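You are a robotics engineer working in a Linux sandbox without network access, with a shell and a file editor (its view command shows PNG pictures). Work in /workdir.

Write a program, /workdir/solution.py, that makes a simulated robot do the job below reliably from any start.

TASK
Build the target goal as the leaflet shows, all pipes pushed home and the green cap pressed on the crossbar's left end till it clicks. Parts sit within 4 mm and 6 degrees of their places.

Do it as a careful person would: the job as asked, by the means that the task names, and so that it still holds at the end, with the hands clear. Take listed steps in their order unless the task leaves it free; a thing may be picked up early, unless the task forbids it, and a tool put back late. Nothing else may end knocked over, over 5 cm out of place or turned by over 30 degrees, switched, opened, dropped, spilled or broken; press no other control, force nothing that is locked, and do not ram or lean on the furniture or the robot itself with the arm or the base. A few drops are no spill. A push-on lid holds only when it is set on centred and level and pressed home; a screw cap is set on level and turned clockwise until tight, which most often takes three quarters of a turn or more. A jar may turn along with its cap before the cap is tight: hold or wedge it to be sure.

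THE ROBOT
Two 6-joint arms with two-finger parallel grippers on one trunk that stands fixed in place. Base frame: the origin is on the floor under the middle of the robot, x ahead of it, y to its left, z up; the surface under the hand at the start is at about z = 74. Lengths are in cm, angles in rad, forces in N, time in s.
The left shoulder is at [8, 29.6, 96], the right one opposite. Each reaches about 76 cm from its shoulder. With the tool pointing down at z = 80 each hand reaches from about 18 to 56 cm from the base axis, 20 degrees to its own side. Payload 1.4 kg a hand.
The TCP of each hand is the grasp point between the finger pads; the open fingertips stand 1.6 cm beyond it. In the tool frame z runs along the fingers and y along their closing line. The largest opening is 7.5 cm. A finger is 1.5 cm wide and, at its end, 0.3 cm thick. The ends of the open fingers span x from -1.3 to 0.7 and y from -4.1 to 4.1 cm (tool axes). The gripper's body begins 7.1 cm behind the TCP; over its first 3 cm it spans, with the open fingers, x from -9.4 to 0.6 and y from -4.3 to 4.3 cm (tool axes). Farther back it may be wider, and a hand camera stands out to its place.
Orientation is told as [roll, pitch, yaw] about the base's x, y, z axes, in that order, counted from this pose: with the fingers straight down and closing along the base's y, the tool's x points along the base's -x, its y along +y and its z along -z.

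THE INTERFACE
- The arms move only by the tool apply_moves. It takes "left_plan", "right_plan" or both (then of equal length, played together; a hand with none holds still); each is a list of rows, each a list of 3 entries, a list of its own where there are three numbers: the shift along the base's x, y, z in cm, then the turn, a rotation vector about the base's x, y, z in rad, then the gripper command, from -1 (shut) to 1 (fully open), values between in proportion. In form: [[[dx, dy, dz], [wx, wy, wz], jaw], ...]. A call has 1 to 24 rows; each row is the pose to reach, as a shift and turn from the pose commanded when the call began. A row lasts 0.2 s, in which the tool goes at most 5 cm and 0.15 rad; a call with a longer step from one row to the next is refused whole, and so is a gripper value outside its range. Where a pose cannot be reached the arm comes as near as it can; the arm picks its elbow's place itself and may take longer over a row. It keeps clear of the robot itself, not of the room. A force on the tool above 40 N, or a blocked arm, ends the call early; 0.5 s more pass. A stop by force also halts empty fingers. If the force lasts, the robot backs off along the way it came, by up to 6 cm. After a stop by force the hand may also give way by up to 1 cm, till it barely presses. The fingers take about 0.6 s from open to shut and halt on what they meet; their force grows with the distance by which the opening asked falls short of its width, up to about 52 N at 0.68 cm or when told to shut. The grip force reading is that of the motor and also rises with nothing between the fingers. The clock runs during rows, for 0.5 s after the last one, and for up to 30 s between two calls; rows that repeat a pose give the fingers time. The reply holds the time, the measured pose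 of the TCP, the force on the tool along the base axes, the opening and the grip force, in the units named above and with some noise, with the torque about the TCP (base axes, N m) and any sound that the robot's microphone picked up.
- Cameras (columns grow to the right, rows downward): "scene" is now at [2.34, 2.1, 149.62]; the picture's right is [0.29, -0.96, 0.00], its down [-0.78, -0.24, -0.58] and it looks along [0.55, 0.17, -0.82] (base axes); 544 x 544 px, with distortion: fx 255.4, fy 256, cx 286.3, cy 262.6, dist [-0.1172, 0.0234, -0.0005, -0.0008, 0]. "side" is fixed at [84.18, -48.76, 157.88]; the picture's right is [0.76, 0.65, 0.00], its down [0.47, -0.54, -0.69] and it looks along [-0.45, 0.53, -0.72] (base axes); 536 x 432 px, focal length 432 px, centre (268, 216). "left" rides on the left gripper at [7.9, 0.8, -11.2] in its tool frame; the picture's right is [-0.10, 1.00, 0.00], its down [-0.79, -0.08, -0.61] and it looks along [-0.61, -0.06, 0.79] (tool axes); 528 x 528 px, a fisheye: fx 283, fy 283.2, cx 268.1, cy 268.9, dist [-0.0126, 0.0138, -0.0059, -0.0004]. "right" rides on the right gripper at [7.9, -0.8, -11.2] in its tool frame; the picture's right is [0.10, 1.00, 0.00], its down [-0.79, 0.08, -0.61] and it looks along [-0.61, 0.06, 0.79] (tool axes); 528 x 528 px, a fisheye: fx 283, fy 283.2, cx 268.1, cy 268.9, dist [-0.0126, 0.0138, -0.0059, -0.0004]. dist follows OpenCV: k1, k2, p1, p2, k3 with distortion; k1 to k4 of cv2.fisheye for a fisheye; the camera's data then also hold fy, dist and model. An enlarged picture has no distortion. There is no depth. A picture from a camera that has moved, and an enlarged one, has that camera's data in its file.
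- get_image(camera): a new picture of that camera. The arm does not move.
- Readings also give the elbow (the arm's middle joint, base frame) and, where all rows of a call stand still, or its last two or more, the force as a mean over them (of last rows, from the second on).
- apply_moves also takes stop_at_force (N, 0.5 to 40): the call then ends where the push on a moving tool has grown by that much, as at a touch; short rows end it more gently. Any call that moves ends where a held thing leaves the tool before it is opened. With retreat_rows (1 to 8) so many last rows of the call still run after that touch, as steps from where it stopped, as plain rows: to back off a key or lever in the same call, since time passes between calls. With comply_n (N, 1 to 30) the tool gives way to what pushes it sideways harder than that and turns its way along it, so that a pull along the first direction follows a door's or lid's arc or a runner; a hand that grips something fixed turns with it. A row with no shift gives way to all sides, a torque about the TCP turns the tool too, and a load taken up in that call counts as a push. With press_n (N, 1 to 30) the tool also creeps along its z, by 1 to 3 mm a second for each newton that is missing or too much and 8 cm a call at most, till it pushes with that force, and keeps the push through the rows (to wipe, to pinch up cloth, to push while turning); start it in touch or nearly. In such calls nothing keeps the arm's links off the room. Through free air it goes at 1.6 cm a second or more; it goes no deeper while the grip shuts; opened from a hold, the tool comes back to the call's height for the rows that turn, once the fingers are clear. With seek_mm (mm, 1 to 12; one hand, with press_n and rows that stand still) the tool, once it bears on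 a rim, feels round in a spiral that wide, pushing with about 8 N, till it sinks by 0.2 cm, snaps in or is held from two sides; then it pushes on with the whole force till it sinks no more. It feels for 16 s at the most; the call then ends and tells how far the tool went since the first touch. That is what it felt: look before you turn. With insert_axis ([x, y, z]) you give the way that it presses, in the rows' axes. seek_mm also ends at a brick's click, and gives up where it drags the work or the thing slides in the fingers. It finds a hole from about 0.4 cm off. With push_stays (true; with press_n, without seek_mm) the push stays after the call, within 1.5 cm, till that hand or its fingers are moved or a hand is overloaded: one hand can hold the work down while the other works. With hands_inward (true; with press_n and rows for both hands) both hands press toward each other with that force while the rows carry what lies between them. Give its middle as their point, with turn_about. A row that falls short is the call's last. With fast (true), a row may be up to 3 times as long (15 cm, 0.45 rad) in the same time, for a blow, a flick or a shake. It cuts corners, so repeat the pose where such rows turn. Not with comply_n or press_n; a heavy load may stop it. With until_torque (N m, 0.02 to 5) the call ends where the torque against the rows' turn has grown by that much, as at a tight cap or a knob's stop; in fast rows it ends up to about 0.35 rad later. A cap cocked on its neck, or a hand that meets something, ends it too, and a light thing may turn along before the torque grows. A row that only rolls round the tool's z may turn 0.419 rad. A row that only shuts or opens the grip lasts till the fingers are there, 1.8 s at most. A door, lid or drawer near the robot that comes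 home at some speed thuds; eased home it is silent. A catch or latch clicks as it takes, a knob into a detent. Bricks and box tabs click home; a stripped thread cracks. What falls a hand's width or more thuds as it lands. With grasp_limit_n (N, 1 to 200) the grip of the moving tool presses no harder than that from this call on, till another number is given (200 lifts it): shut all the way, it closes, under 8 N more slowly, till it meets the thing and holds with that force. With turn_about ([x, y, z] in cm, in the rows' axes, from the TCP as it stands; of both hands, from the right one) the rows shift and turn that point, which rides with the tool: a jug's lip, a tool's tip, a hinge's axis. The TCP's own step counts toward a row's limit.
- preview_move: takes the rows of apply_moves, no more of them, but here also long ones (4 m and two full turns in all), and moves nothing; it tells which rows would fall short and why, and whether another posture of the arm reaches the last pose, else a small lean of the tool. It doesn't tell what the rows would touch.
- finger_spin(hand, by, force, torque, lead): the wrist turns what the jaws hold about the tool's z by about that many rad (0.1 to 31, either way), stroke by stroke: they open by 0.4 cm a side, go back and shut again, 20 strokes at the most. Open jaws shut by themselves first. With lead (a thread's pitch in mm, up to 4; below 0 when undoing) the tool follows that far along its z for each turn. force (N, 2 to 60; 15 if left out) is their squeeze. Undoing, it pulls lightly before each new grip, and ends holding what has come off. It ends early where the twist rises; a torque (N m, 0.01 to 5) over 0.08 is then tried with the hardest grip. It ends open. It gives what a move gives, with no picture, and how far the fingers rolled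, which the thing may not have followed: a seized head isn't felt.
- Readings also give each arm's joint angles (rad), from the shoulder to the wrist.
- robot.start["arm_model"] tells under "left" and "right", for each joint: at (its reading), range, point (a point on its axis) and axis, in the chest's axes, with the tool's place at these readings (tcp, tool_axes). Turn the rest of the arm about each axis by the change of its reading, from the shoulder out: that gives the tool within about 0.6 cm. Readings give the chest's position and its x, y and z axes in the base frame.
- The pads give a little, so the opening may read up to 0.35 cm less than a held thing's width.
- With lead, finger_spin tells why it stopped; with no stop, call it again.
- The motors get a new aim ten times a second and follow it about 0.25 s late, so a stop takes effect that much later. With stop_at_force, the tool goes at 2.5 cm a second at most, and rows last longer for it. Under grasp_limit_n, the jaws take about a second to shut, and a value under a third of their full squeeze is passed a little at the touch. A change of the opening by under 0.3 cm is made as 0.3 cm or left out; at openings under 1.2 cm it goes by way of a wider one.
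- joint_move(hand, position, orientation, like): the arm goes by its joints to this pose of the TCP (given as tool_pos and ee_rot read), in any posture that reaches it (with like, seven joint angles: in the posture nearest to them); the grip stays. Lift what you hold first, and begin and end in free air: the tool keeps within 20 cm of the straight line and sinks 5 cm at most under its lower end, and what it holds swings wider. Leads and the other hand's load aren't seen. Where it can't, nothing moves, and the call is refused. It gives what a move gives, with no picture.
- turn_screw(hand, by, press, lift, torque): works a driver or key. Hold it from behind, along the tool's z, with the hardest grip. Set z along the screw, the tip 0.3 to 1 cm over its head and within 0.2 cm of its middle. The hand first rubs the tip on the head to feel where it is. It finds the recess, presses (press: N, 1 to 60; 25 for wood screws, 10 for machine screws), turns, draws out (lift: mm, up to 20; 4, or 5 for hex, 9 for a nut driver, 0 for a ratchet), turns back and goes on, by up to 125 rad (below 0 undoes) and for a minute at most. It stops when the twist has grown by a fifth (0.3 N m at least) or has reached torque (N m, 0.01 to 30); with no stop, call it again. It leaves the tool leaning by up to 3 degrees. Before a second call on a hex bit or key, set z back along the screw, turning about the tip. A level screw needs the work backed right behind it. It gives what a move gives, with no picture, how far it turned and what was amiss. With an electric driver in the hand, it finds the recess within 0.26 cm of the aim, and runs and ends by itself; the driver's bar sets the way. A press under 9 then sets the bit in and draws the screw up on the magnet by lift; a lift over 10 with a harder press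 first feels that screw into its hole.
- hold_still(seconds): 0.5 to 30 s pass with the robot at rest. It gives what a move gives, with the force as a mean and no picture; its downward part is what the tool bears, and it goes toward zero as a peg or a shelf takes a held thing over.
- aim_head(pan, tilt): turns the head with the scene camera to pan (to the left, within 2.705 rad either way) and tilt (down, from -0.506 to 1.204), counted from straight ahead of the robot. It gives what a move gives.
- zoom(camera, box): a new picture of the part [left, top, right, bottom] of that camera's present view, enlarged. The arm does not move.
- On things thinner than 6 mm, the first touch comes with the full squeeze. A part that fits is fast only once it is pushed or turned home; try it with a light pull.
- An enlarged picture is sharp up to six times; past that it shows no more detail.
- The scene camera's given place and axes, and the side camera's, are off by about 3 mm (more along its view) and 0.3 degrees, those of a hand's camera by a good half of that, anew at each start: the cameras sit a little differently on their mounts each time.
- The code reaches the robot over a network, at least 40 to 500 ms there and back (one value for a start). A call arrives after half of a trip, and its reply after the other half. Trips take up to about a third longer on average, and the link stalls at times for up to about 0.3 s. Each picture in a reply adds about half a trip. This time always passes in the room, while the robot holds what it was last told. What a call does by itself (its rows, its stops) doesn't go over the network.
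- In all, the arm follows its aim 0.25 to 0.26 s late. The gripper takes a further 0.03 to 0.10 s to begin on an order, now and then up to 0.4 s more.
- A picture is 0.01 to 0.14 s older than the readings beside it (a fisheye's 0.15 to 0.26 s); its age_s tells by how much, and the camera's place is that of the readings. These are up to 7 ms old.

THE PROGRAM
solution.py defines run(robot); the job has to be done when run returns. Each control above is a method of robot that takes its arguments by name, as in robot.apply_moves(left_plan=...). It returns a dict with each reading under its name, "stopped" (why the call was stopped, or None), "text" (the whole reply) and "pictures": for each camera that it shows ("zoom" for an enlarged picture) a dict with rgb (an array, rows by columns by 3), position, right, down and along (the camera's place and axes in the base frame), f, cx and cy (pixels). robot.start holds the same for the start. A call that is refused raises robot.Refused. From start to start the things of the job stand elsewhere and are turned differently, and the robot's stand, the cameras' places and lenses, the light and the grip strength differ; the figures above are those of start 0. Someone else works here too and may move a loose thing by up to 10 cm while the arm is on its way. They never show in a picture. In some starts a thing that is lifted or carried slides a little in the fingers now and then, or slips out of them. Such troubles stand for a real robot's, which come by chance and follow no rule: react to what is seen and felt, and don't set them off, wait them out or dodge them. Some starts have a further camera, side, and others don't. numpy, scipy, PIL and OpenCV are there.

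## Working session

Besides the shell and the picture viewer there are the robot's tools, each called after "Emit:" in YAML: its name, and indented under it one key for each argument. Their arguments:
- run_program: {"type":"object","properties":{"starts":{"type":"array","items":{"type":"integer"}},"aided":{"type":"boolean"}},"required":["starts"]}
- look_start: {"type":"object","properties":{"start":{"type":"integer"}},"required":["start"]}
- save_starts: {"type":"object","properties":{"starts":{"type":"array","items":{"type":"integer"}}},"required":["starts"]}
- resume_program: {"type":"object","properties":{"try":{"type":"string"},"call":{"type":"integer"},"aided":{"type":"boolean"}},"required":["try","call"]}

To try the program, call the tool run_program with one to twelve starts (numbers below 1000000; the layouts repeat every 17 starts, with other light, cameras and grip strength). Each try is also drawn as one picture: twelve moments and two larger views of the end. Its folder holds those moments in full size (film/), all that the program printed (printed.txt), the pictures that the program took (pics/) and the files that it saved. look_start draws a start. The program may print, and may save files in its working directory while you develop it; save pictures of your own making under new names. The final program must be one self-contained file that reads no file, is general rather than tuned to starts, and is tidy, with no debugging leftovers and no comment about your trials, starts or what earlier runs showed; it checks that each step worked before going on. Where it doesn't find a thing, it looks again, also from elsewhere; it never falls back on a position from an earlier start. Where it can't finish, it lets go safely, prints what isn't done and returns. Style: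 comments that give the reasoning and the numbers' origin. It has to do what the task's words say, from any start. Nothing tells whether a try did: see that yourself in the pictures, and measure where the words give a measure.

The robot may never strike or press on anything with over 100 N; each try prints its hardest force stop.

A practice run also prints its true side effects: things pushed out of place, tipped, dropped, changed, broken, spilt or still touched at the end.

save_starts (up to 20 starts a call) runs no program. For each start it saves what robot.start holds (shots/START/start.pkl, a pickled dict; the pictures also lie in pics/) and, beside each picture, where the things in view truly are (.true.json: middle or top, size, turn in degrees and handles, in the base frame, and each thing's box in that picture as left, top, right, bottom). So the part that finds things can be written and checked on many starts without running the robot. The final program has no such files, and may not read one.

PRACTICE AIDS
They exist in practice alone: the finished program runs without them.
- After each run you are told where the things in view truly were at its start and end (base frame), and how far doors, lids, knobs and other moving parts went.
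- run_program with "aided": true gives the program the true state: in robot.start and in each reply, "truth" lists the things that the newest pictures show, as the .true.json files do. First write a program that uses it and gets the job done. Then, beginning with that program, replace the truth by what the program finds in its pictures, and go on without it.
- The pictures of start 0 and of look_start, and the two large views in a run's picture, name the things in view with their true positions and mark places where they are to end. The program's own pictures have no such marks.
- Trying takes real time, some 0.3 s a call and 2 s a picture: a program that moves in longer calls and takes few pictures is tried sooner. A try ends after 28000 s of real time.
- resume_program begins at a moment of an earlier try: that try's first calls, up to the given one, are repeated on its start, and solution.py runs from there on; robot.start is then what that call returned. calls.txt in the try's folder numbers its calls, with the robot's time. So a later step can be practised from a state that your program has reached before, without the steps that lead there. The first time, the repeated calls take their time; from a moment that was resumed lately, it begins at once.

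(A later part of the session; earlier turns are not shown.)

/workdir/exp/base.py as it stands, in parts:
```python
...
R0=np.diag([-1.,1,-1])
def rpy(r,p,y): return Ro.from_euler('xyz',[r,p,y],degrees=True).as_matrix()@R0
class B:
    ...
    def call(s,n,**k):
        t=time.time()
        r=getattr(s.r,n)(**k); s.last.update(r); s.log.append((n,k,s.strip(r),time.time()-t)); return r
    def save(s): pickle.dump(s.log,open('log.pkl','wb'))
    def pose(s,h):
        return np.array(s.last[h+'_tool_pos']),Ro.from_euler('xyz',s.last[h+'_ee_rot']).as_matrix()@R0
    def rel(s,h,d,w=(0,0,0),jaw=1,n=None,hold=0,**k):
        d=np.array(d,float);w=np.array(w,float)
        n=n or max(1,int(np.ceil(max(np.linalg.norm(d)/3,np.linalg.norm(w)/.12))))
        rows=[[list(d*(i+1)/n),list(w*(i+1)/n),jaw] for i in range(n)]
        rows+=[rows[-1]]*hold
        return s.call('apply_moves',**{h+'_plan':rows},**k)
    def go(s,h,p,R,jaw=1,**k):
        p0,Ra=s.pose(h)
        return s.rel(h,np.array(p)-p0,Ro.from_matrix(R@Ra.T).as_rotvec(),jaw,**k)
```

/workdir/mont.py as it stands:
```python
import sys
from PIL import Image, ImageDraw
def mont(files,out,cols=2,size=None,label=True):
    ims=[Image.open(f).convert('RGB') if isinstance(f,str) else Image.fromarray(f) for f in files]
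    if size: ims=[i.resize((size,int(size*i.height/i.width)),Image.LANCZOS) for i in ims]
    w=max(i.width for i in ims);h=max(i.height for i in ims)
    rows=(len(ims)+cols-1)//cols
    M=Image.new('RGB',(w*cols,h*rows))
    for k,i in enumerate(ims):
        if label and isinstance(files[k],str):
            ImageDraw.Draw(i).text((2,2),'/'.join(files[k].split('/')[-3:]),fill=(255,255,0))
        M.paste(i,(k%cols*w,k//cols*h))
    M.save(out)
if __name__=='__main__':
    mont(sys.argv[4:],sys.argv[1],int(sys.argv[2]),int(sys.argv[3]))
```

```bash
cd /workdir; cat runs/003*/printed.txt | cut -c1-500 | head -95; ls runs runs/003*
```

```text
/workdir/runs/003_start0 ['.link', 'solution.py', 'printed.txt', 'pics'] 2
clock: 1.4
left_tool_pos: [40.18, 25.04, 95.85]
left_ee_rot: [0.01, -0.023, 0.005]
left_force: [-1.4, -0.8, -1.1]
left_wrist_torque: [0.03, 0.02, 0.05]
left_opening: 7.49
left_grip_force: 0.1
left_joint angles: [0.133, 0.436, 0.0, 1.374, 1.311, 1.583, 0.138]
left_elbow: [19.08, 28.3, 119.9]
right_tool_pos: [30.49, -38.29, 96.01]
right_ee_rot: [-0.01, 0.024, -0.012]
right_force: [0.3, 0.6, -0.3]
right_wrist_torque: [0.0, -0.01, -0.02]
right_opening: 7.49
right_grip_force: 0.1
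right_joint angles: [-0.271, 0.131, 0.0, 1.77, 1.262, 1.588, -0.26]
right_elbow: [11.19, -31.49, 122.18]
left joints allow a turn about the tool's z of: [2.269, -1.92]
chest position: [-0.01, 0.01, 96.01]
chest axes: [[1.0, 0.0, 0.0], [0.0, 1.0, 0.0], [0.0, 0.0, 1.0]]
head pan, tilt: [0.293, 0.953] ['stopped', 'text', 'clock', 'left_tool_pos', 'left_ee_rot', 'left_force', 'left_wrist_torque', 'left_opening', 'left_grip_force', 'left_joint angles', 'left_elbow', 'right_tool_pos', 'right_ee_rot', 'right_force', 'right_wrist_torque', 'right_opening', 'right_grip_force', 'right_joint angles', 'right_elbow', "left joints allow a turn about the tool's z of", 'chest position', 'chest axes', 'head pan, tilt', 'truth', 'pictures'] []
taken ['stopped', 'text', 'taken', 'truth', 'pictures']
2.41 times; it has an f, cx and cy of its own ['stopped', 'text', '2.41 times; it has an f, cx and cy of its own', 'truth', 'pictures']
left hand would fall short: row 1 (row 1: joint 4 at its end (1 is at the shoulder); short by 43.5 cm and 0.0 rad; no clear posture reaches the last pose from here) ['stopped', 'text', 'left hand would fall short', 'truth', 'pictures']
clock: 5.9
left_tool_pos: [44.81, 8.31, 90.7]
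left_ee_rot: [-0.007, 0.002, -0.016]
left_force: [-4.3, 2.0, -1.1]
left_mean force: [-3.82, 2.07, -0.97]
left_wrist_torque: [0.02, -0.03, -0.03]
left_opening: 7.49
left_grip_force: 0.1
left_joint angles: [0.464, 0.941, 0.0, 0.744, 1.456, 1.562, 0.447]
left_elbow: [26.92, 19.61, 111.51]
right_tool_pos: [30.49, -38.29, 96.01]
right_ee_rot: [-0.01, 0.024, -0.012]
right_force: [-0.4, 0.1, -0.5]
right_mean force: [0.0, 0.1, 0.02]
right_wrist_torque: [-0.02, -0.02, -0.04]
right_opening: 7.49
right_grip_force: 0.0
right_joint angles: [-0.271, 0.131, 0.0, 1.77, 1.262, 1.588, -0.26]
right_elbow: [11.19, -31.49, 122.18]
chest position: [-0.01, 0.01, 96.01]
chest axes: [[1.0, 0.0, 0.0], [0.0, 1.0, 0.0], [0.0, 0.0, 1.0]]
head pan, tilt: [0.293, 0.953]
0 1 6.7 [44.92, 8.26, 90.82] [-0.009, 0.0, -0.016] [-5.1, 1.3, -1.6] [0.464, 0.944, 0.0, 0.731, 1.461, 1.562, 0.447]
0 1 7.6 [44.93, 8.28, 90.76] [-0.009, 0.002, -0.016] [-4.5, 1.2, -1.8] [0.463, 0.949, 0.0, 0.726, 1.464, 1.562, 0.447]
0 1 8.5 [45.12, 8.21, 90.74] [-0.009, 0.0, -0.016] [-3.3, 2.5, -0.9] [0.463, 0.962, 0.0, 0.703, 1.473, 1.562, 0.447]
0 1 9.3 [45.2, 8.2, 90.73] [-0.009, 0.002, -0.016] [-4.1, 1.8, -0.6] [0.463, 0.97, 0.0, 0.688, 1.48, 1.562, 0.447]
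0 1 10.2 [45.33, 8.17, 90.76] [-0.009, 0.0, -0.014] [-4.1, 2.0, -0.4] [0.461, 0.981, 0.0, 0.667, 1.491, 1.562, 0.447]
0 1 11.1 [45.46, 8.13, 90.71] [-0.009, 0.0, -0.014] [-3.3, 2.8, -1.0] [0.461, 0.991, 0.0, 0.649, 1.497, 1.562, 0.447]
0 1 11.9 [45.57, 8.07, 90.76] [-0.009, 0.0, -0.014] [-2.8, 2.1, -0.5] [0.461, 1.002, 0.0, 0.628, 1.508, 1.562, 0.447]
0 1 12.8 [45.52, 8.13, 90.69] [-0.007, 0.002, -0.014] [-4.5, 2.1, -0.9] [0.461, 1.004, 0.0, 0.627, 1.51, 1.562, 0.447]
0 1 13.6 [45.65, 8.04, 90.68] [-0.009, 0.002, -0.014] [-4.1, 1.4, -2.3] [0.461, 1.014, 0.0, 0.607, 1.518, 1.562, 0.447]
0 1 14.5 [45.75, 8.05, 90.64] [-0.009, 0.002, -0.012] [-3.7, 2.3, -1.5] [0.459, 1.023, 0.0, 0.593, 1.524, 1.562, 0.447]
0 1 15.3 [45.78, 8.07, 90.61] [-0.009, 0.002, -0.012] [-3.1, 1.4, -0.8] [0.459, 1.023, 0.0, 0.593, 1.524, 1.562, 0.447]
0 1 16.2 [45.85, 8.04, 90.69] [-0.011, -0.002, -0.012] [-3.9, 2.0, -0.9] [0.459, 1.025, 0.0, 0.585, 1.525, 1.562, 0.447]
0 -1 17.1 [45.85, 8.04, 90.69] [-0.011, -0.002, -0.012] [-4.1, 1.9, -0.8] [0.459, 1.025, 0.0, 0.585, 1.525, 1.562, 0.447]
0 -1 17.9 [45.85, 8.04, 90.69] [-0.011, -0.002, -0.012] [-4.0, 1.8, -0.1] [0.459, 1.025, 0.0, 0.585, 1.525, 1.562, 0.447]
0 -1 18.8 [45.86, 8.02, 90.69] [-0.011, -0.004, -0.012] [-0.8, 0.1, -0.3] [0.459, 1.023, 0.0, 0.59, 1.522, 1.562, 0.447]
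0 -1 19.6 [45.84, 7.99, 90.7] [-0.011, -0.004, -0.012] [0.1, 1.2, -0.4] [0.459, 1.021, 0.0, 0.592, 1.52, 1.562, 0.447]
0 -1 20.5 [45.82, 8.02, 90.7] [-0.011, -0.002, -0.012] [-1.0, 0.9, -0.8] [0.459, 1.023, 0.0, 0.588, 1.524, 1.562, 0.447]
0 -1 21.4 [45.81, 8.0, 90.71] [-0.009, 0.0, -0.012] [-2.9, 1.6, -0.7] [0.459, 1.025, 0.0, 0.588, 1.525, 1.562, 0.447]
0 -1 22.2 [45.78, 7.96, 90.71] [-0.009, -0.001, -0.014] [0.2, -0.4, 1.1] [0.461, 1.021, 0.0, 0.593, 1.522, 1.562, 0.447]
0 -1 23.1 [45.62, 8.05, 90.53] [-0.005, 0.005, -0.014] [1.5, -1.2, 1.3] [0.461, 1.019, 0.0, 0.604, 1.52, 1.562, 0.447]
0 -1 23.9 [45.27, 8.25, 90.13] [0.001, 0.023, -0.014] [2.9, -0.8, 0.3] [0.461, 1.018, 0.0, 0.628, 1.518, 1.562, 0.447]
0 -1 24.8 [45.09, 8.29, 89.87] [0.005, 0.032, -0.014] [2.3, -1.8, 0.9] [0.461, 1.016, 0.0, 0.642, 1.513, 1.562, 0.447]
0 -1 25.7 [45.04, 8.29, 89.77] [0.007, 0.033, -0.014] [2.4, -1.6, -0.7] [0.463, 1.016, 0.0, 0.648, 1.511, 1.562, 0.447]
0 -1 26.5 [44.77, 8.39, 89.29] [0.012, 0.045, -0.016] [4.3, -1.6, 1.3] [0.463, 1.014, 0.0, 0.674, 1.503, 1.562, 0.447]
1 1 27.4 [44.73, 8.46, 89.03] [0.016, 0.051, -0.014] [3.4, -1.8, 0.3] [0.463, 1.012, 0.0, 0.686, 1.494, 1.562, 0.449]
1 1 28.2 [44.68, 8.5, 88.92] [0.016, 0.05, -0.012] [3.7, -1.8, -0.2] [0.461, 1.009, 0.0, 0.696, 1.489, 1.562, 0.449]
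1 1 29.1 [44.74, 8.56, 88.91] [0.016, 0.05, -0.012] [4.2, -1.4, 0.5] [0.459, 1.011, 0.0, 0.696, 1.487, 1.562, 0.447]
1 1 30.0 [44.69, 8.61, 88.95] [0.016, 0.05, -0.01] [4.2, -2.1, -0.2] [0.459, 1.005, 0.0, 0.703, 1.485, 1.562, 0.447]
1 1 30.8 [44.6, 8.66, 88.98] [0.016, 0.05, -0.01] [4.1, -0.9, 1.5] [0.459, 0.998, 0.0, 0.716, 1.48, 1.562, 0.447]
1 1 31.7 [44.55, 8.71, 88.94] [0.016, 0.052, -0.011] [4.3, -1.6, -0.1] [0.459, 0.993, 0.0, 0.728, 1.475, 1.562, 0.447]
1 1 32.7 [44.56, 8.73, 88.87] [0.016, 0.052, -0.011] [3.4, -1.4, 0.8] [0.457, 0.993, 0.0, 0.731, 1.471, 1.562, 0.447]
1 1 33.6 [44.56, 8.74, 88.92] [0.016, 0.05, -0.011] [3.2, -2.8, 0.8] [0.457, 0.99, 0.0, 0.733, 1.471, 1.562, 0.447]
1 1 34.5 [44.56, 8.76, 88.87] [0.016, 0.05, -0.011] [3.9, -1.8, -0.6] [0.457, 0.99, 0.0, 0.735, 1.47, 1.562, 0.447]
1 1 35.3 [44.56, 8.89, 88.84] [0.015, 0.053, -0.009] [5.2, -1.1, 1.0] [0.456, 0.984, 0.0, 0.747, 1.463, 1.562, 0.447]
1 1 36.2 [44.54, 8.93, 88.92] [0.016, 0.05, -0.007] [3.2, -1.1, 0.0] [0.454, 0.981, 0.0, 0.75, 1.461, 1.562, 0.447]
1 1 37.0 [44.41, 9.01, 88.89] [0.016, 0.052, -0.007] [3.2, -3.1, -0.3] [0.454, 0.972, 0.0, 0.766, 1.456, 1.562, 0.447]
1 -1 37.9 [44.45, 8.99, 88.88] [0.016, 0.051, -0.007] [3.2, -2.6, -0.3] [0.454, 0.972, 0.0, 0.766, 1.454, 1.562, 0.447]
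1 -1 38.8 [44.44, 8.99, 88.88] [0.016, 0.051, -0.007] [3.2, -1.6, -0.3] [0.454, 0.974, 0.0, 0.766, 1.454, 1.562, 0.447]
1 -1 39.6 [44.43, 8.99, 88.88] [0.016, 0.051, -0.007] [3.0, -2.4, 0.5] [0.454, 0.974, 0.0, 0.766, 1.454, 1.562, 0.447]
1 -1 40.5 [44.41, 8.98, 88.88] [0.016, 0.052, -0.007] [-0.4, -1.6, 0.1] [0.454, 0.974, 0.0, 0.764, 1.456, 1.562, 0.447]
1 -1 41.3 [44.41, 8.96, 88.88] [0.016, 0.052, -0.007] [1.0, -0.2, -0.5] [0.454, 0.974, 0.0, 0.764, 1.456, 1.562, 0.447]
1 -1 42.2 [44.37, 8.93, 88.87] [0.016, 0.052, -0.009] [-0.1, -0.6, -0.9] [0.456, 0.974, 0.0, 0.764, 1.457, 1.562, 0.447]
1 -1 43.0 [44.36, 8.84, 88.89] [0.016, 0.052, -0.009] [0.3, 0.0, -0.5] [0.457, 0.974, 0.0, 0.764, 1.457, 1.562, 0.447]
1 -1 43.9 [44.33, 8.81, 88.9] [0.016, 0.052, -0.011] [-0.8, 0.3, -0.8] [0.457, 0.976, 0.0, 0.763, 1.457, 1.562, 0.447]
1 -1 44.8 [44.43, 8.74, 89.03] [0.014, 0.047, -0.011] [-1.7, 0.4, -0.3] [0.459, 0.976, 0.0, 0.756, 1.459, 1.562, 0.449]
1 -1 45.6 [44.84, 8.51, 89.47] [0.005, 0.029, -0.012] [-1.5, 1.3, -0.4] [0.459, 0.977, 0.0, 0.731, 1.463, 1.562, 0.449]
1 -1 46.5 [44.84, 8.48, 89.62] [0.004, 0.028, -0.012] [-1.8, 1.5, -0.2] [0.459, 0.977, 0.0, 0.724, 1.468, 1.562, 0.449]
1 -1 47.3 [44.92, 8.46, 89.81] [0.003, 0.025, -0.012] [-1.8, 1.0, -1.3] [0.461, 0.977, 0.0, 0.716, 1.471, 1.562, 0.449]
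runs:
001_start0
003_start0

runs/003_start0:
calls.txt
film
film.png
log.pkl
pics
printed.txt
solution.py
```

```bash
cd /workdir; cat > exp/kin.py <<'E'
import cv2
def rot(v): return cv2.Rodrigues(np.array(v,float))[0]
def rotvec(R): return Ro.from_matrix(R).as_rotvec()
IDX=[0,1,3,4,5,6]
class Kin:
    def __init__(s,start,h):
        m=start['arm_model'][h]; o=np.array([0,0,96.])
        s.q0=np.array(m['at'])[IDX]; s.lim=np.array(m['range'])[IDX]
        s.pt=np.array(m['point'])[IDX]+o; a=np.array(m['axis'])[IDX]; s.ax=a/np.linalg.norm(a,axis=1)[:,None]
        s.p=np.array(m['tcp'])+o; s.R=Ro.from_matrix(np.array(m['tool_axes']).T).as_matrix()
    def fk(s,q,jac=False):
        R=np.eye(3);t=np.zeros(3);A=[];P=[]
        for a,p,d in zip(s.ax,s.pt,q-s.q0):
            A.append(R@a);P.append(R@p+t)
            r=rot(a*d); t=t+R@(p-r@p); R=R@r
        p=R@s.p+t
        if jac:
            A=np.array(A);P=np.array(P)
            return p,R@s.R,np.vstack([np.cross(A,p-P).T,A.T]),P
        return p,R@s.R
    def ik(s,p,R,q,n=30):
        q=np.array(q,float);W=np.array([1,1,1,20,20,20.])
        for i in range(n):
            p1,R1,J,_=s.fk(q,True); e=np.r_[p-p1,rotvec(R@R1.T)]*W
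            if np.abs(e).max()<1e-4: break
            J=J*W[:,None]; d=np.linalg.solve(J.T@J+.05*np.eye(6),J.T@e)
            q=np.clip(q+d*min(1,.5/np.abs(d).max()),*s.lim.T)
        return q,np.linalg.norm(e)
def proj(c,P):
    P=np.atleast_2d(P)-np.array(c['position']); x,y,z=(P@np.array([c['right'],c['down'],c['along']]).T).T
    if c.get('model')=='fisheye':
        r=np.hypot(x,y)+1e-9;t=np.arctan2(r,z);k=c['dist'];td=t*(1+k[0]*t**2+k[1]*t**4+k[2]*t**6+k[3]*t**8);u,v=x/r*td,y/r*td
    else:
        u,v=x/z,y/z
        if c.get('dist') is not None:
            k1,k2,p1,p2,k3=c['dist'];r=u*u+v*v;g=1+k1*r+k2*r*r+k3*r**3
            u,v=u*g+2*p1*u*v+p2*(r+2*u*u),v*g+p1*(r+2*v*v)+2*p2*u*v
    return np.c_[c['f']*u+c['cx'],c.get('fy',c['f'])*v+c['cy']]
E
cat > exp/e2.py <<'E'
def run(robot):
    b=B(robot)
    def z(cam,P,half,c=None):
        u=proj(c,np.array(P))[0]; 
        return b.call('zoom',camera=cam,box=[int(u[0]-half),int(u[1]-half),int(u[0]+half),int(u[1]+half)])
    b.go('left',[25,45,100],rpy(0,0,0))
    pts=[(48,22,77),(50,-2,77),(60,22,77),(54.4,10.5,75),(35,-13,77),(52,-13,76),(44.8,-21.5,78),(54.8,-21.5,80),(33,-28.5,78),(30,40,77),(45,35,77),(58,38,77),(56.9,49.9,80)]
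    for cam in ['scene','side']:
        for P in pts: z(cam,P,30 if cam=='scene' else 36,robot.start['pictures'][cam])
    def hand(h,p,R,Ps,half=70):
        b.go(h,p,R,hold=2); c=b.call('get_image',camera=h)['pictures'][h]
        for P in Ps: z(h,P,half,c)
    hand('left',[40,22,95],rpy(0,0,0),[])
    hand('left',[52,18,83],rpy(0,10,0),[(47.3,22.4,79),(54,17,75),(54,10,75)])
    hand('left',[42,12,82],rpy(0,-45,0),[(47.3,22.4,77),(49.5,-2.5,77),(54,10,75)])
    hand('left',[30,30,100],rpy(0,0,0),[])
    hand('right',[38,-15,95],rpy(0,0,0),[])
    hand('right',[38,-13,84],rpy(0,0,0),[(31.8,-13,78),(35,-21.5,77),(32.3,-28.5,82)])
    b.go('right',[38,-13,90],rpy(0,0,0))
    hand('right',[40,-28,88],rpy(0,0,0),[(31.8,-13,78),(35,-21.5,77),(32.3,-28.5,82)])
    b.go('right',[35,-15,100],rpy(0,-90,30))
    b.go('left',[38,10,105],rpy(0,-60,-40))
    for jaw in [1,-.4,-1]:
        b.rel('right',[0,0,0],jaw=jaw,hold=3)
        c=b.call('get_image',camera='right')['pictures']['right']
        z('right',b.pose('right')[0],90,c)
        z('scene',b.pose('right')[0]-[5,3,0],50,robot.start['pictures']['scene'])
        z('side',b.pose('right')[0]-[5,3,0],70,robot.start['pictures']['side'])
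        b.call('get_image',camera='left')
    b.save()
E
cat exp/base.py exp/kin.py exp/e2.py > solution.py
```

```text
(no output)
```

Emit:
run_program:
  starts: [0]
  aided: true

```text
start 0: the program crashed; ended at 27 s after 48 calls; force stops 0; side effects: none; picture: runs/004_start0/film.png
truly, at the start (base frame, cm): goal frame middle [54.4, 10.5, 76.9], turned -85.0 degrees; long pipe middle [36.3, 37.6, 76.9], turned -90.0 degrees; short pipe middle [54.8, 37.6, 76.9], turned -90.0 degrees; post pad middle [35.1, 54.7, 79.5], turned -30.0 degrees; tee fitting middle [31.8, -13.0, 77.3], turned -90.0 degrees; slip cap middle [46.3, -13.0, 75.7], turned -90.0 degrees; long pipe middle [36.3, 32.1, 76.9], turned -90.0 degrees; short pipe middle [54.8, 32.1, 76.9], turned -90.0 degrees; post pad middle [56.9, 49.9, 80.1], turned -101.0 degrees; tee fitting middle [39.3, -13.0, 77.3], turned -90.0 degrees; slip cap middle [51.7, -12.4, 75.7], turned 61.0 degrees; net panel middle [44.8, -28.5, 78.6], turned 0.0 degrees; yellow target middle [44.8, -21.5, 78.4], turned -90.0 degrees; blue target middle [54.8, -21.5, 80.4], turned -90.0 degrees; orange target middle [34.8, -21.5, 78.4], turned -90.0 degrees; crossbar middle [44.8, 43.1, 76.9], turned -90.0 degrees
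truly, at the end (base frame, cm): goal frame middle [54.4, 10.5, 76.9], turned -85.0 degrees; long pipe middle [36.3, 37.6, 76.9], turned -90.0 degrees; short pipe middle [54.8, 37.6, 76.9], turned -90.0 degrees; post pad middle [35.1, 54.7, 79.5], turned -30.0 degrees; tee fitting middle [31.8, -13.0, 77.3], turned -90.0 degrees; slip cap middle [46.3, -13.0, 75.7], turned -90.0 degrees; long pipe middle [36.3, 32.1, 76.9], turned -90.0 degrees; short pipe middle [54.8, 32.1, 76.9], turned -90.0 degrees; post pad middle [56.9, 49.9, 80.1], turned -101.0 degrees; tee fitting middle [39.3, -13.0, 77.3], turned -90.0 degrees; slip cap middle [51.7, -12.4, 75.7], turned 61.0 degrees; net panel middle [44.8, -28.5, 78.6], turned 0.0 degrees; yellow target middle [44.8, -21.5, 78.4], turned -90.0 degrees; blue target middle [54.8, -21.5, 80.4], turned -90.0 degrees; orange target middle [34.8, -21.5, 78.4], turned -90.0 degrees; crossbar middle [44.8, 43.1, 76.9], turned -90.0 degrees
Traceback (most recent call last):
  File "solution.py", line 81, in run
    hand('right',[38,-13,84],rpy(0,0,0),[(31.8,-13,78),(35,-21.5,77),(32.3,-28.5,82)])
    ~~~~^^^^^^^^^^^^^^^^^^^^^^^^^^^^^^^^^^^^^^^^^^^^^^^^^^^^^^^^^^^^^^^^^^^^^^^^^^^^^^
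  File "solution.py", line 75, in hand
    for P in Ps: z(h,P,half,c)
                 ~^^^^^^^^^^^^
  File "solution.py", line 68, in z
    return b.call('zoom',camera=cam,box=[int(u[0]-half),int(u[1]-half),int(u[0]+half),int(u[1]+half)])
           ~~~~~~^^^^^^^^^^^^^^^^^^^^^^^^^^^^^^^^^^^^^^^^^^^^^^^^^^^^^^^^^^^^^^^^^^^^^^^^^^^^^^^^^^^^^
  File "solution.py", line 13, in call
    r=getattr(s.r,n)(**k); s.last.update(r); s.log.append((n,k,s.strip(r),time.time()-t)); return r
Refused: -47 is not a number from 0 to 528
```

```bash
cd /workdir; ls runs; d=$(ls -d runs/* | tail -1); ls $d/pics/*.png | xargs -n1 basename | tr '\n' ' '; python3 mont.py tmp/a.png 4 480 $d/pics/0{14,15,16,17,18,19,20,21,22,23,24,26}_zoom.png
```

```text
001_start0
003_start0
004_start0
000_left.png 000_right.png 000_scene.png 000_side.png 002_zoom.png 003_zoom.png 004_zoom.png 005_zoom.png 006_zoom.png 007_zoom.png 008_zoom.png 009_zoom.png 010_zoom.png 011_zoom.png 012_zoom.png 013_zoom.png 014_zoom.png 016_zoom.png 017_zoom.png 018_zoom.png 019_zoom.png 020_zoom.png 021_zoom.png 022_zoom.png 023_zoom.png 024_zoom.png 025_zoom.png 026_zoom.png 027_zoom.png 028_zoom.png 031_left.png 033_left.png 034_zoom.png 035_zoom.png 036_zoom.png 039_left.png 040_zoom.png 041_zoom.png 042_zoom.png 044_left.png 047_right.png 049_right.png 050_zoom.png 051_zoom.png Traceback (most recent call last):
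  File "/workdir/mont.py", line 15, in <module>
    mont(sys.argv[4:],sys.argv[1],int(sys.argv[2]),int(sys.argv[3]))
    ~~~~^^^^^^^^^^^^^^^^^^^^^^^^^^^^^^^^^^^^^^^^^^^^^^^^^^^^^^^^^^^^
  File "/workdir/mont.py", line 4, in mont
    ims=[Image.open(f).convert('RGB') if isinstance(f,str) else Image.fromarray(f) for f in files]
         ~~~~~~~~~~^^^
    fp = builtins.open(filename, "rb")
FileNotFoundError: [Errno 2] No such file or directory: 'runs/004_start0/pics/015_zoom.png'
```

View /workdir/tmp/a.png

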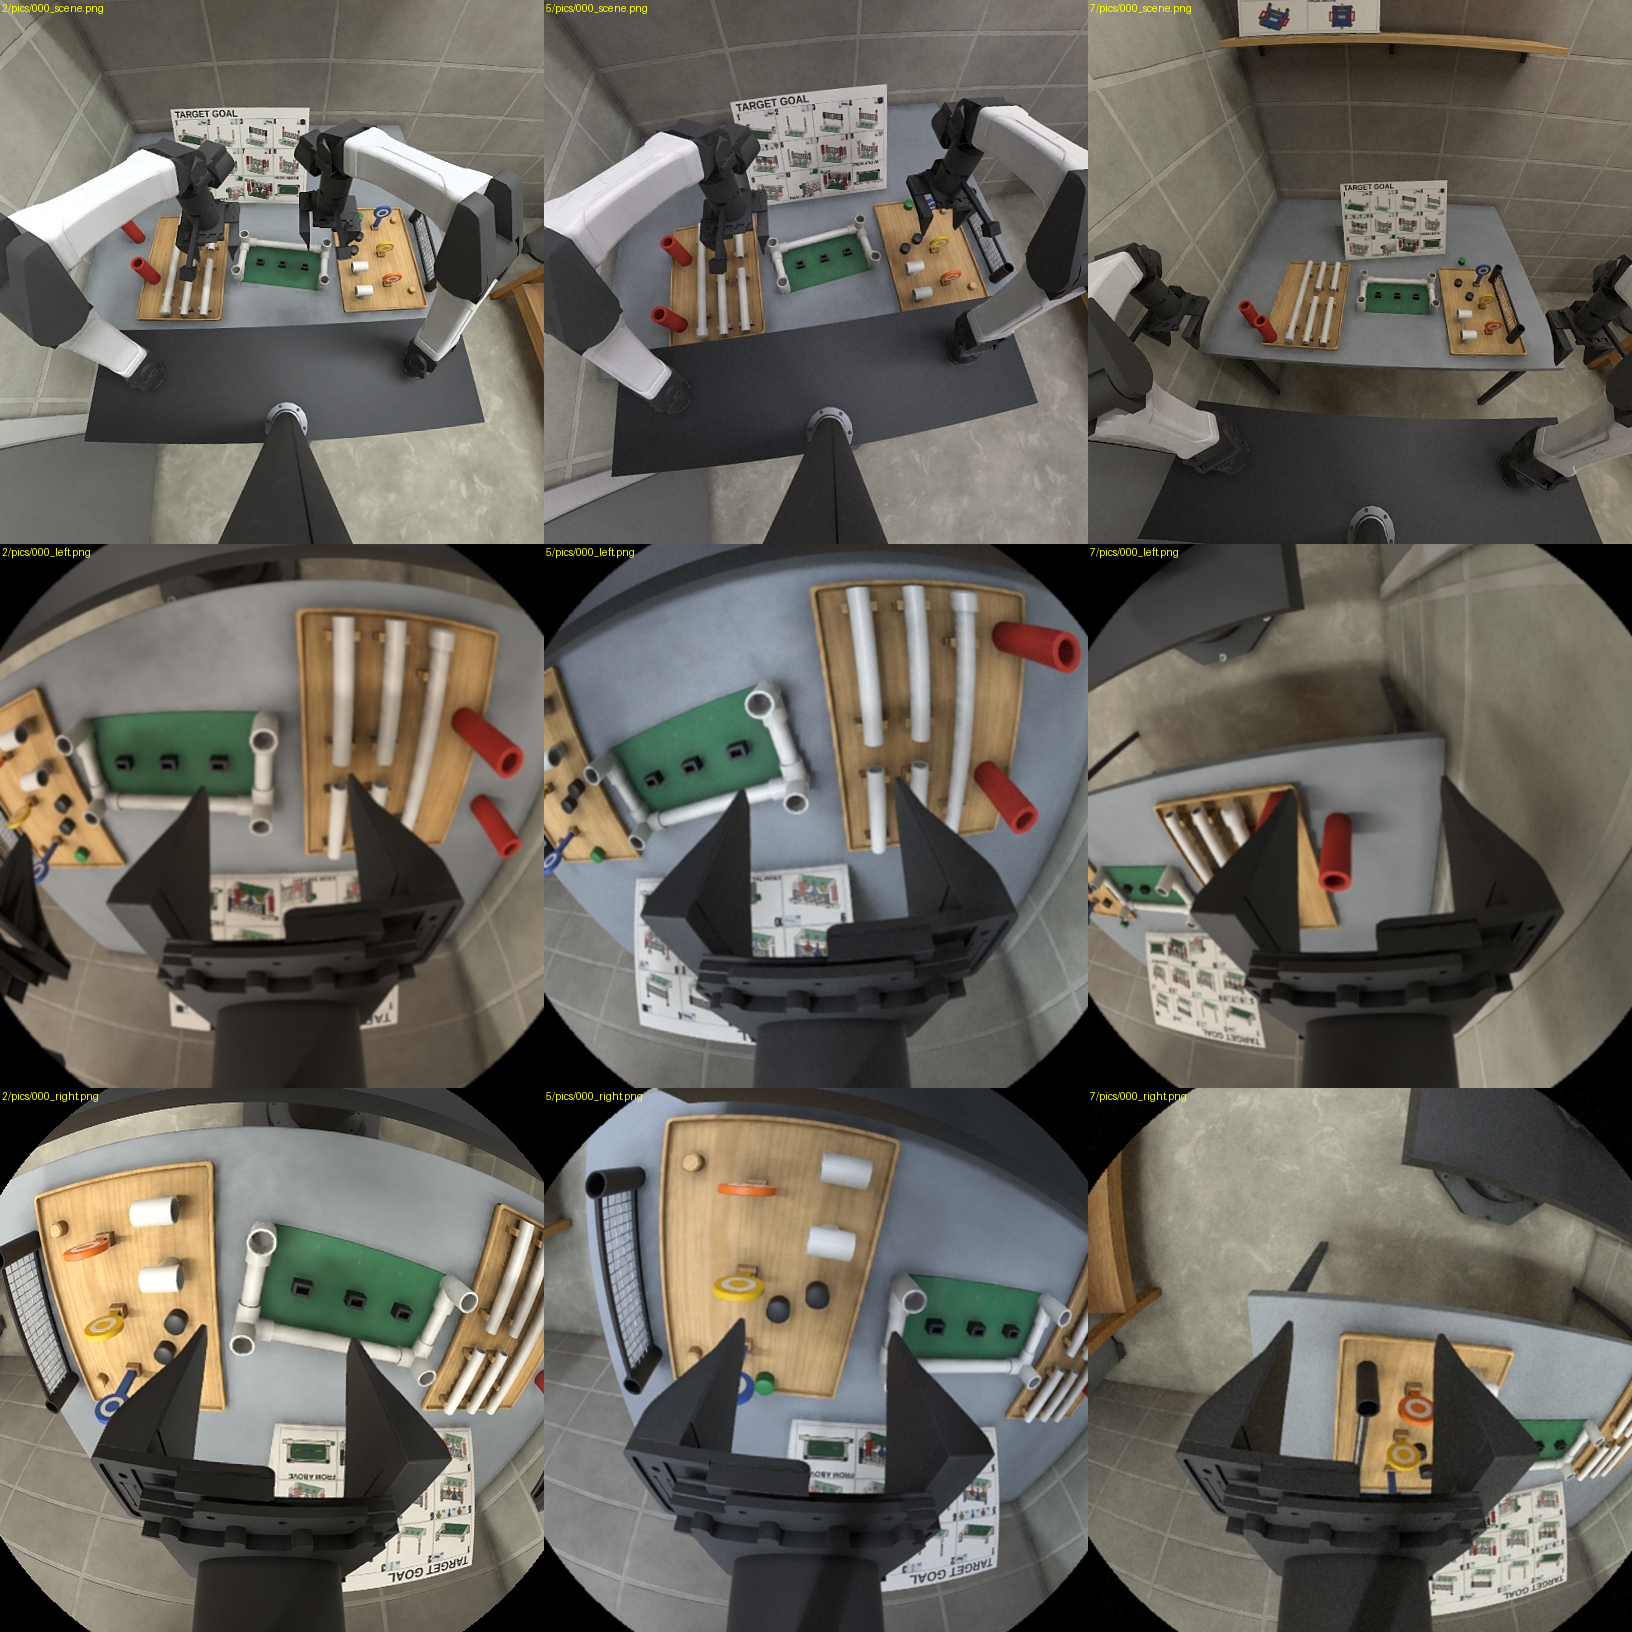

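```bash
cd /workdir; d=runs/004_start0; rm tmp/a.png; python3 mont.py tmp/a.png 4 480 $d/pics/0{16,17,20,21,22,24,25,28}_zoom.png $d/pics/0{33_left,34_zoom,35_zoom,39_left,40_zoom,41_zoom,49_right,50_zoom}.png
```

```text
(no output)
```

View /workdir/tmp/a.png

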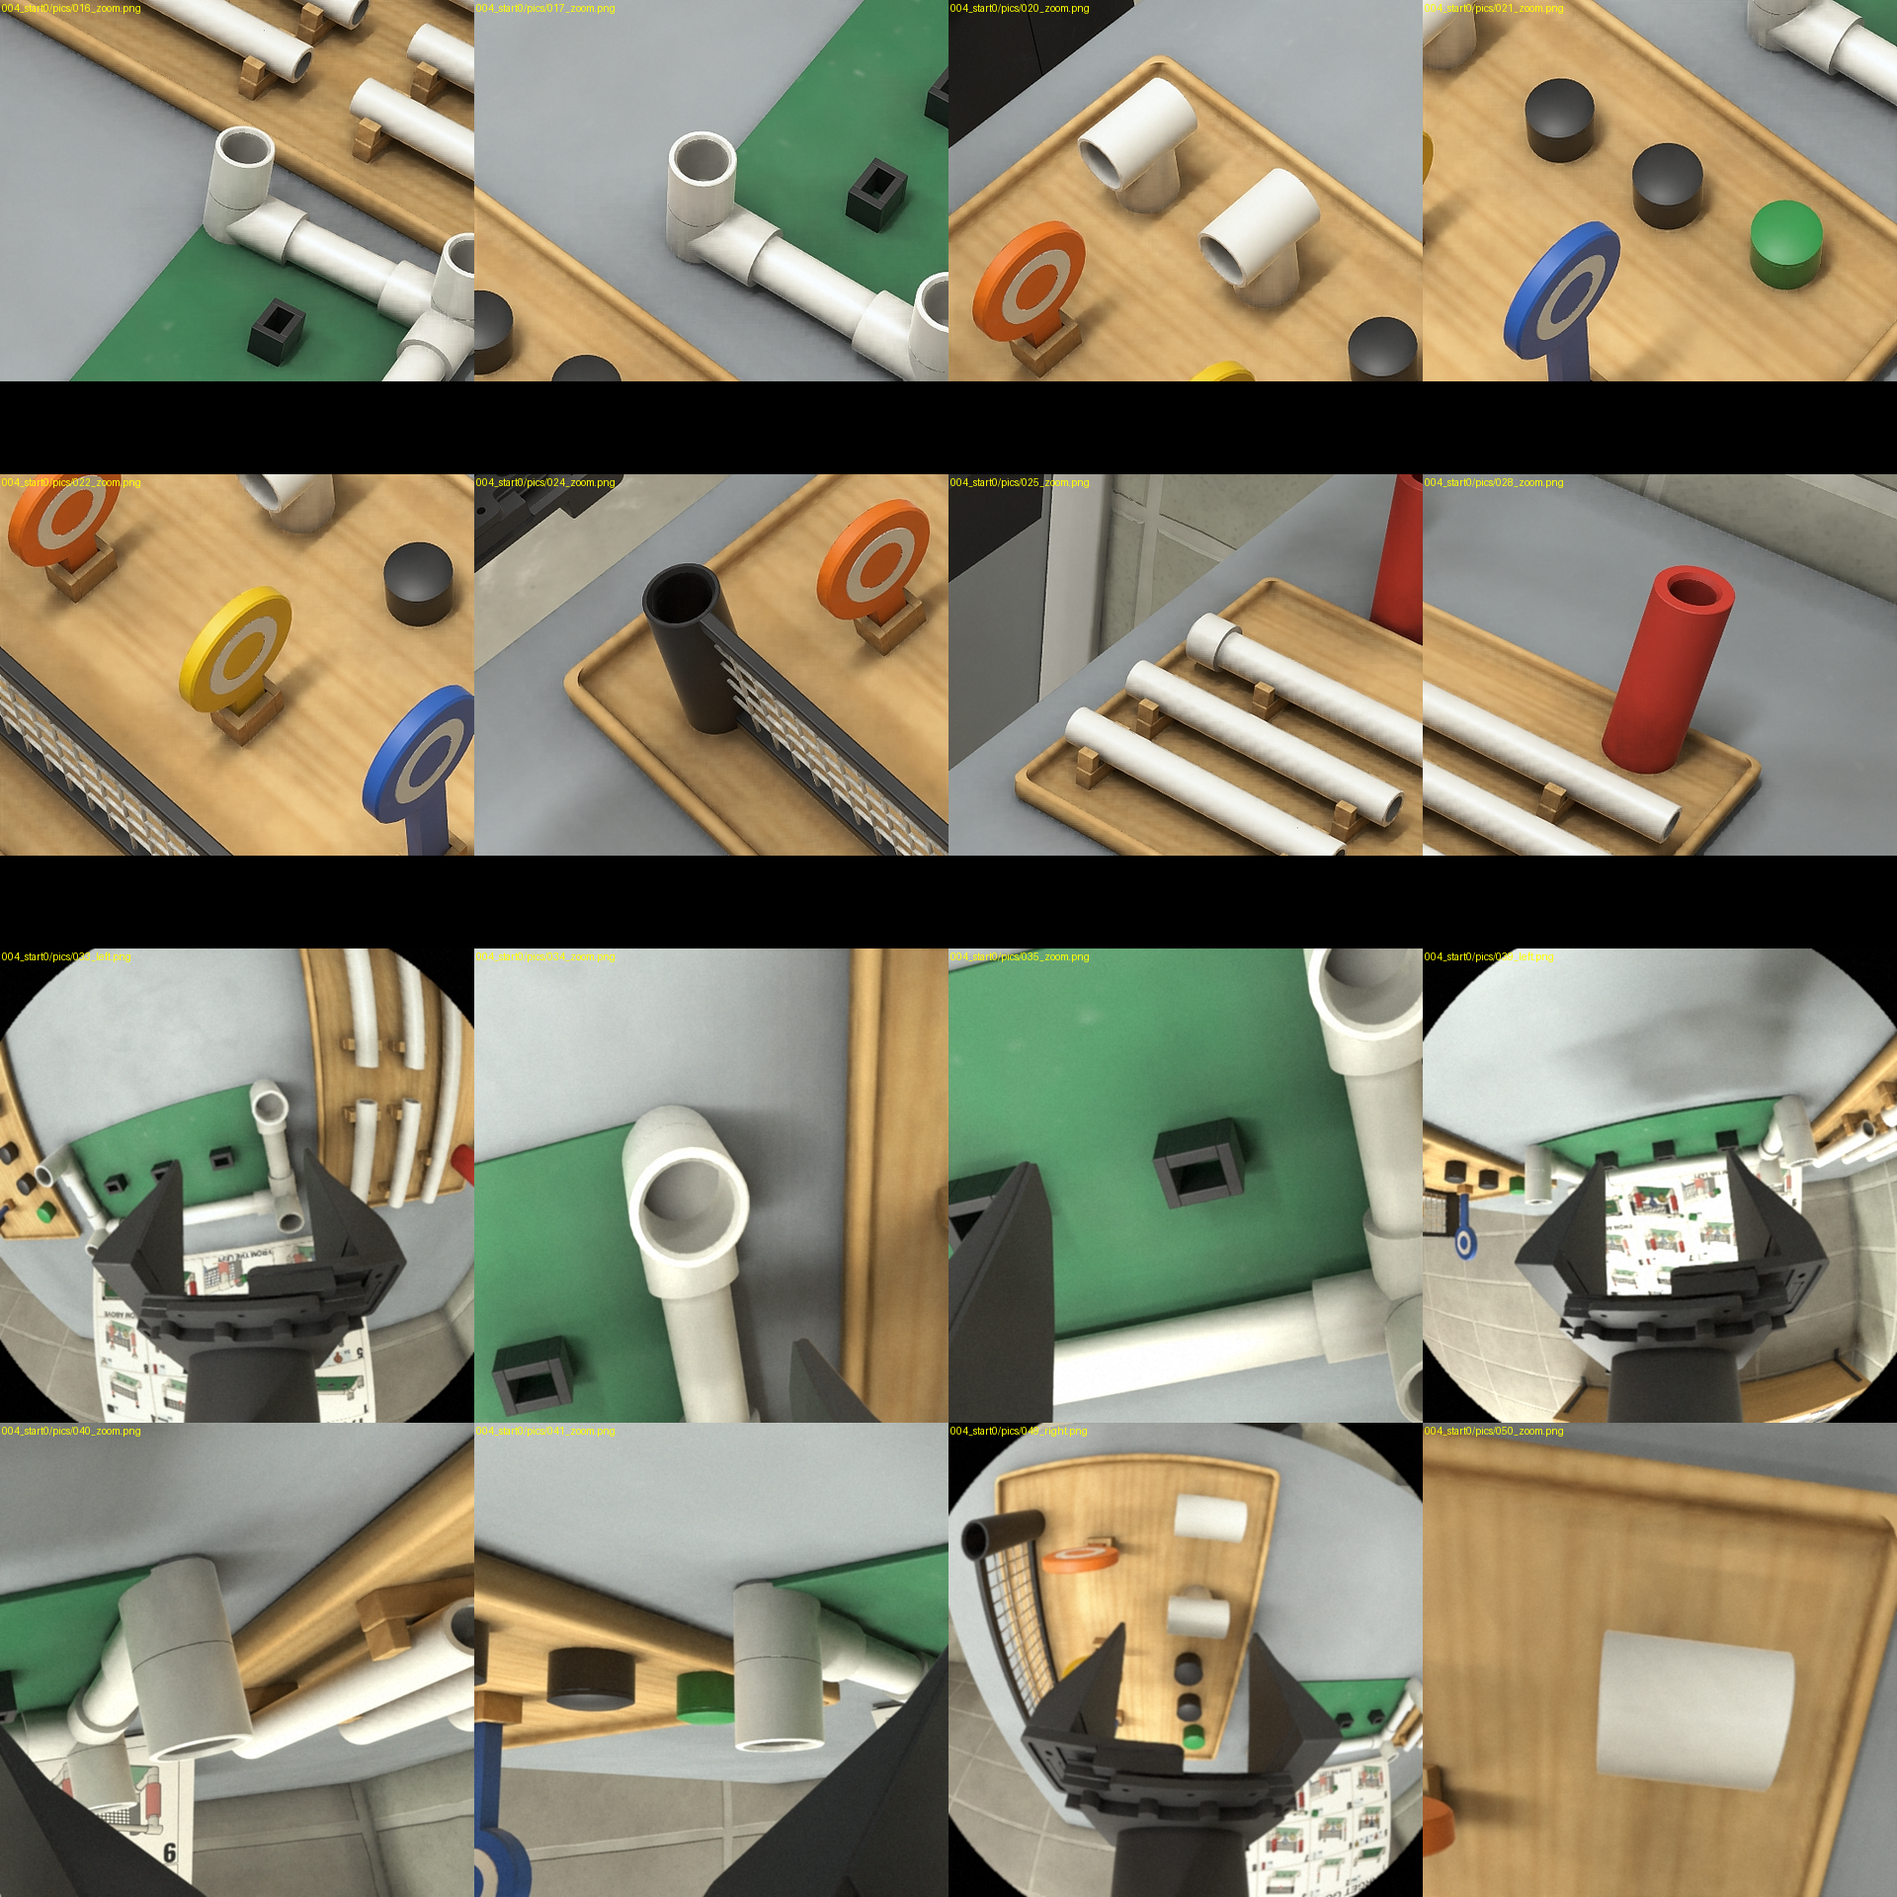

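```bash
cd /workdir; cat > exp/e3.py <<'E'
def run(robot):
    b=B(robot); rng=np.random.default_rng(0)
    K={h:Kin(robot.start,h) for h in('left','right')}
    def jm(h,p,R):
        return b.call('joint_move',hand=h,position=list(map(float,p)),orientation=list(Ro.from_matrix(R@R0.T).as_euler('xyz')))
    out=[]
    try:
      for poses in [dict(left=([42,20,97],rpy(0,-20,0)),right=([45,-20,98],rpy(0,-65,20)))]:
        qc={};cmd={}
        for h in K:
            b.go(h,*poses[h]); r=jm(h,*poses[h]); print(r['text'][:300])
            cmd[h]=(np.array(poses[h][0],float),poses[h][1]); qc[h]=K[h].ik(*cmd[h],K[h].q0)[0]
        q0={h:qc[h].copy() for h in K}; sg={h:np.ones(6) for h in K}
        for i in range(330):
            plan={}
            for h in K:
                st=.003*np.ones(6) if i<110 else rng.choice([0,0,.002,.004,.008,.015,.03],6)
                if i>=110: sg[h]*=np.where(rng.random(6)<.12,-1,1)
                sg[h]=np.where(qc[h]-q0[h]>.06,-1,np.where(qc[h]-q0[h]<-.06,1,sg[h]))
                qc[h]=qc[h]+sg[h]*st
                p,R=K[h].fk(qc[h]); plan[h+'_plan']=[[list((p-cmd[h][0])*k),list(rotvec(R@cmd[h][1].T)*k),1] for k in(.5,1)]; cmd[h]=(p,R)
            r=b.call('apply_moves',**plan)
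            out.append({h:(qc[h].copy(),K[h].ik(*b.pose(h),qc[h])[0],np.array(r[h+'_joint angles'])[IDX],np.r_[r[h+'_force'],r[h+'_wrist_torque']]) for h in K})
      pickle.dump(out,open('joint.pkl','wb'))
      F=np.array([t['centre'] for t in robot.start['truth'] if t['name']=='goal frame'][0])
      b.go('left',[28,42,100],rpy(0,-20,0));b.go('right',[28,-42,100],rpy(0,-20,0))
      c=b.call('get_image',camera='scene')['pictures']['scene']; u=proj(c,F)[0].astype(int).tolist()
      b.call('zoom',camera='scene',box=[u[0]-55,u[1]-55,u[0]+55,u[1]+55])
      for h,s in (('left',1),('right',-1)):
        for i in range(22):
            pit=rng.choice([0,-20,-40,-65])
            p=F+[rng.uniform(-8,2),s*rng.uniform(0,16),rng.uniform(10,20)]
            b.go(h,p,rpy(rng.uniform(-15,15),pit,-s*rng.uniform(-10,60)),hold=3,jaw=rng.choice([1,0,-.5,-1])); b.call('get_image',camera=h)
            if i%5==0:
                for d in ([0,1.5,0],[0,-1.5,0]):
                    b.rel(h,d,hold=3); b.call('get_image',camera=h)
        b.go(h,[28,42*s,100],rpy(0,-20,0))
      b.go('right',[42,-10,100],rpy(0,-90,60))
      b.go('left',[38,12,102],rpy(0,-55,-80))
      def z(cam,P,half,c):
        u=np.clip(proj(c,np.array(P))[0],half,420-half)
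        return b.call('zoom',camera=cam,box=[int(u[0]-half),int(u[1]-half),int(u[0]+half),int(u[1]+half)])
      for jaw in [1,-.4]:
        b.rel('right',[0,0,0],jaw=jaw,hold=3)
        c=b.call('get_image',camera='right')['pictures']['right']
        z('right',b.pose('right')[0],90,c)
        z('scene',b.pose('right')[0]-[4,6,0],75,robot.start['pictures']['scene'])
        z('side',b.pose('right')[0]-[4,6,0],90,robot.start['pictures']['side'])
        b.call('get_image',camera='left')
    finally: b.save()
E
cat exp/base.py exp/kin.py exp/e3.py > solution.py
```

```text
(no output)
```

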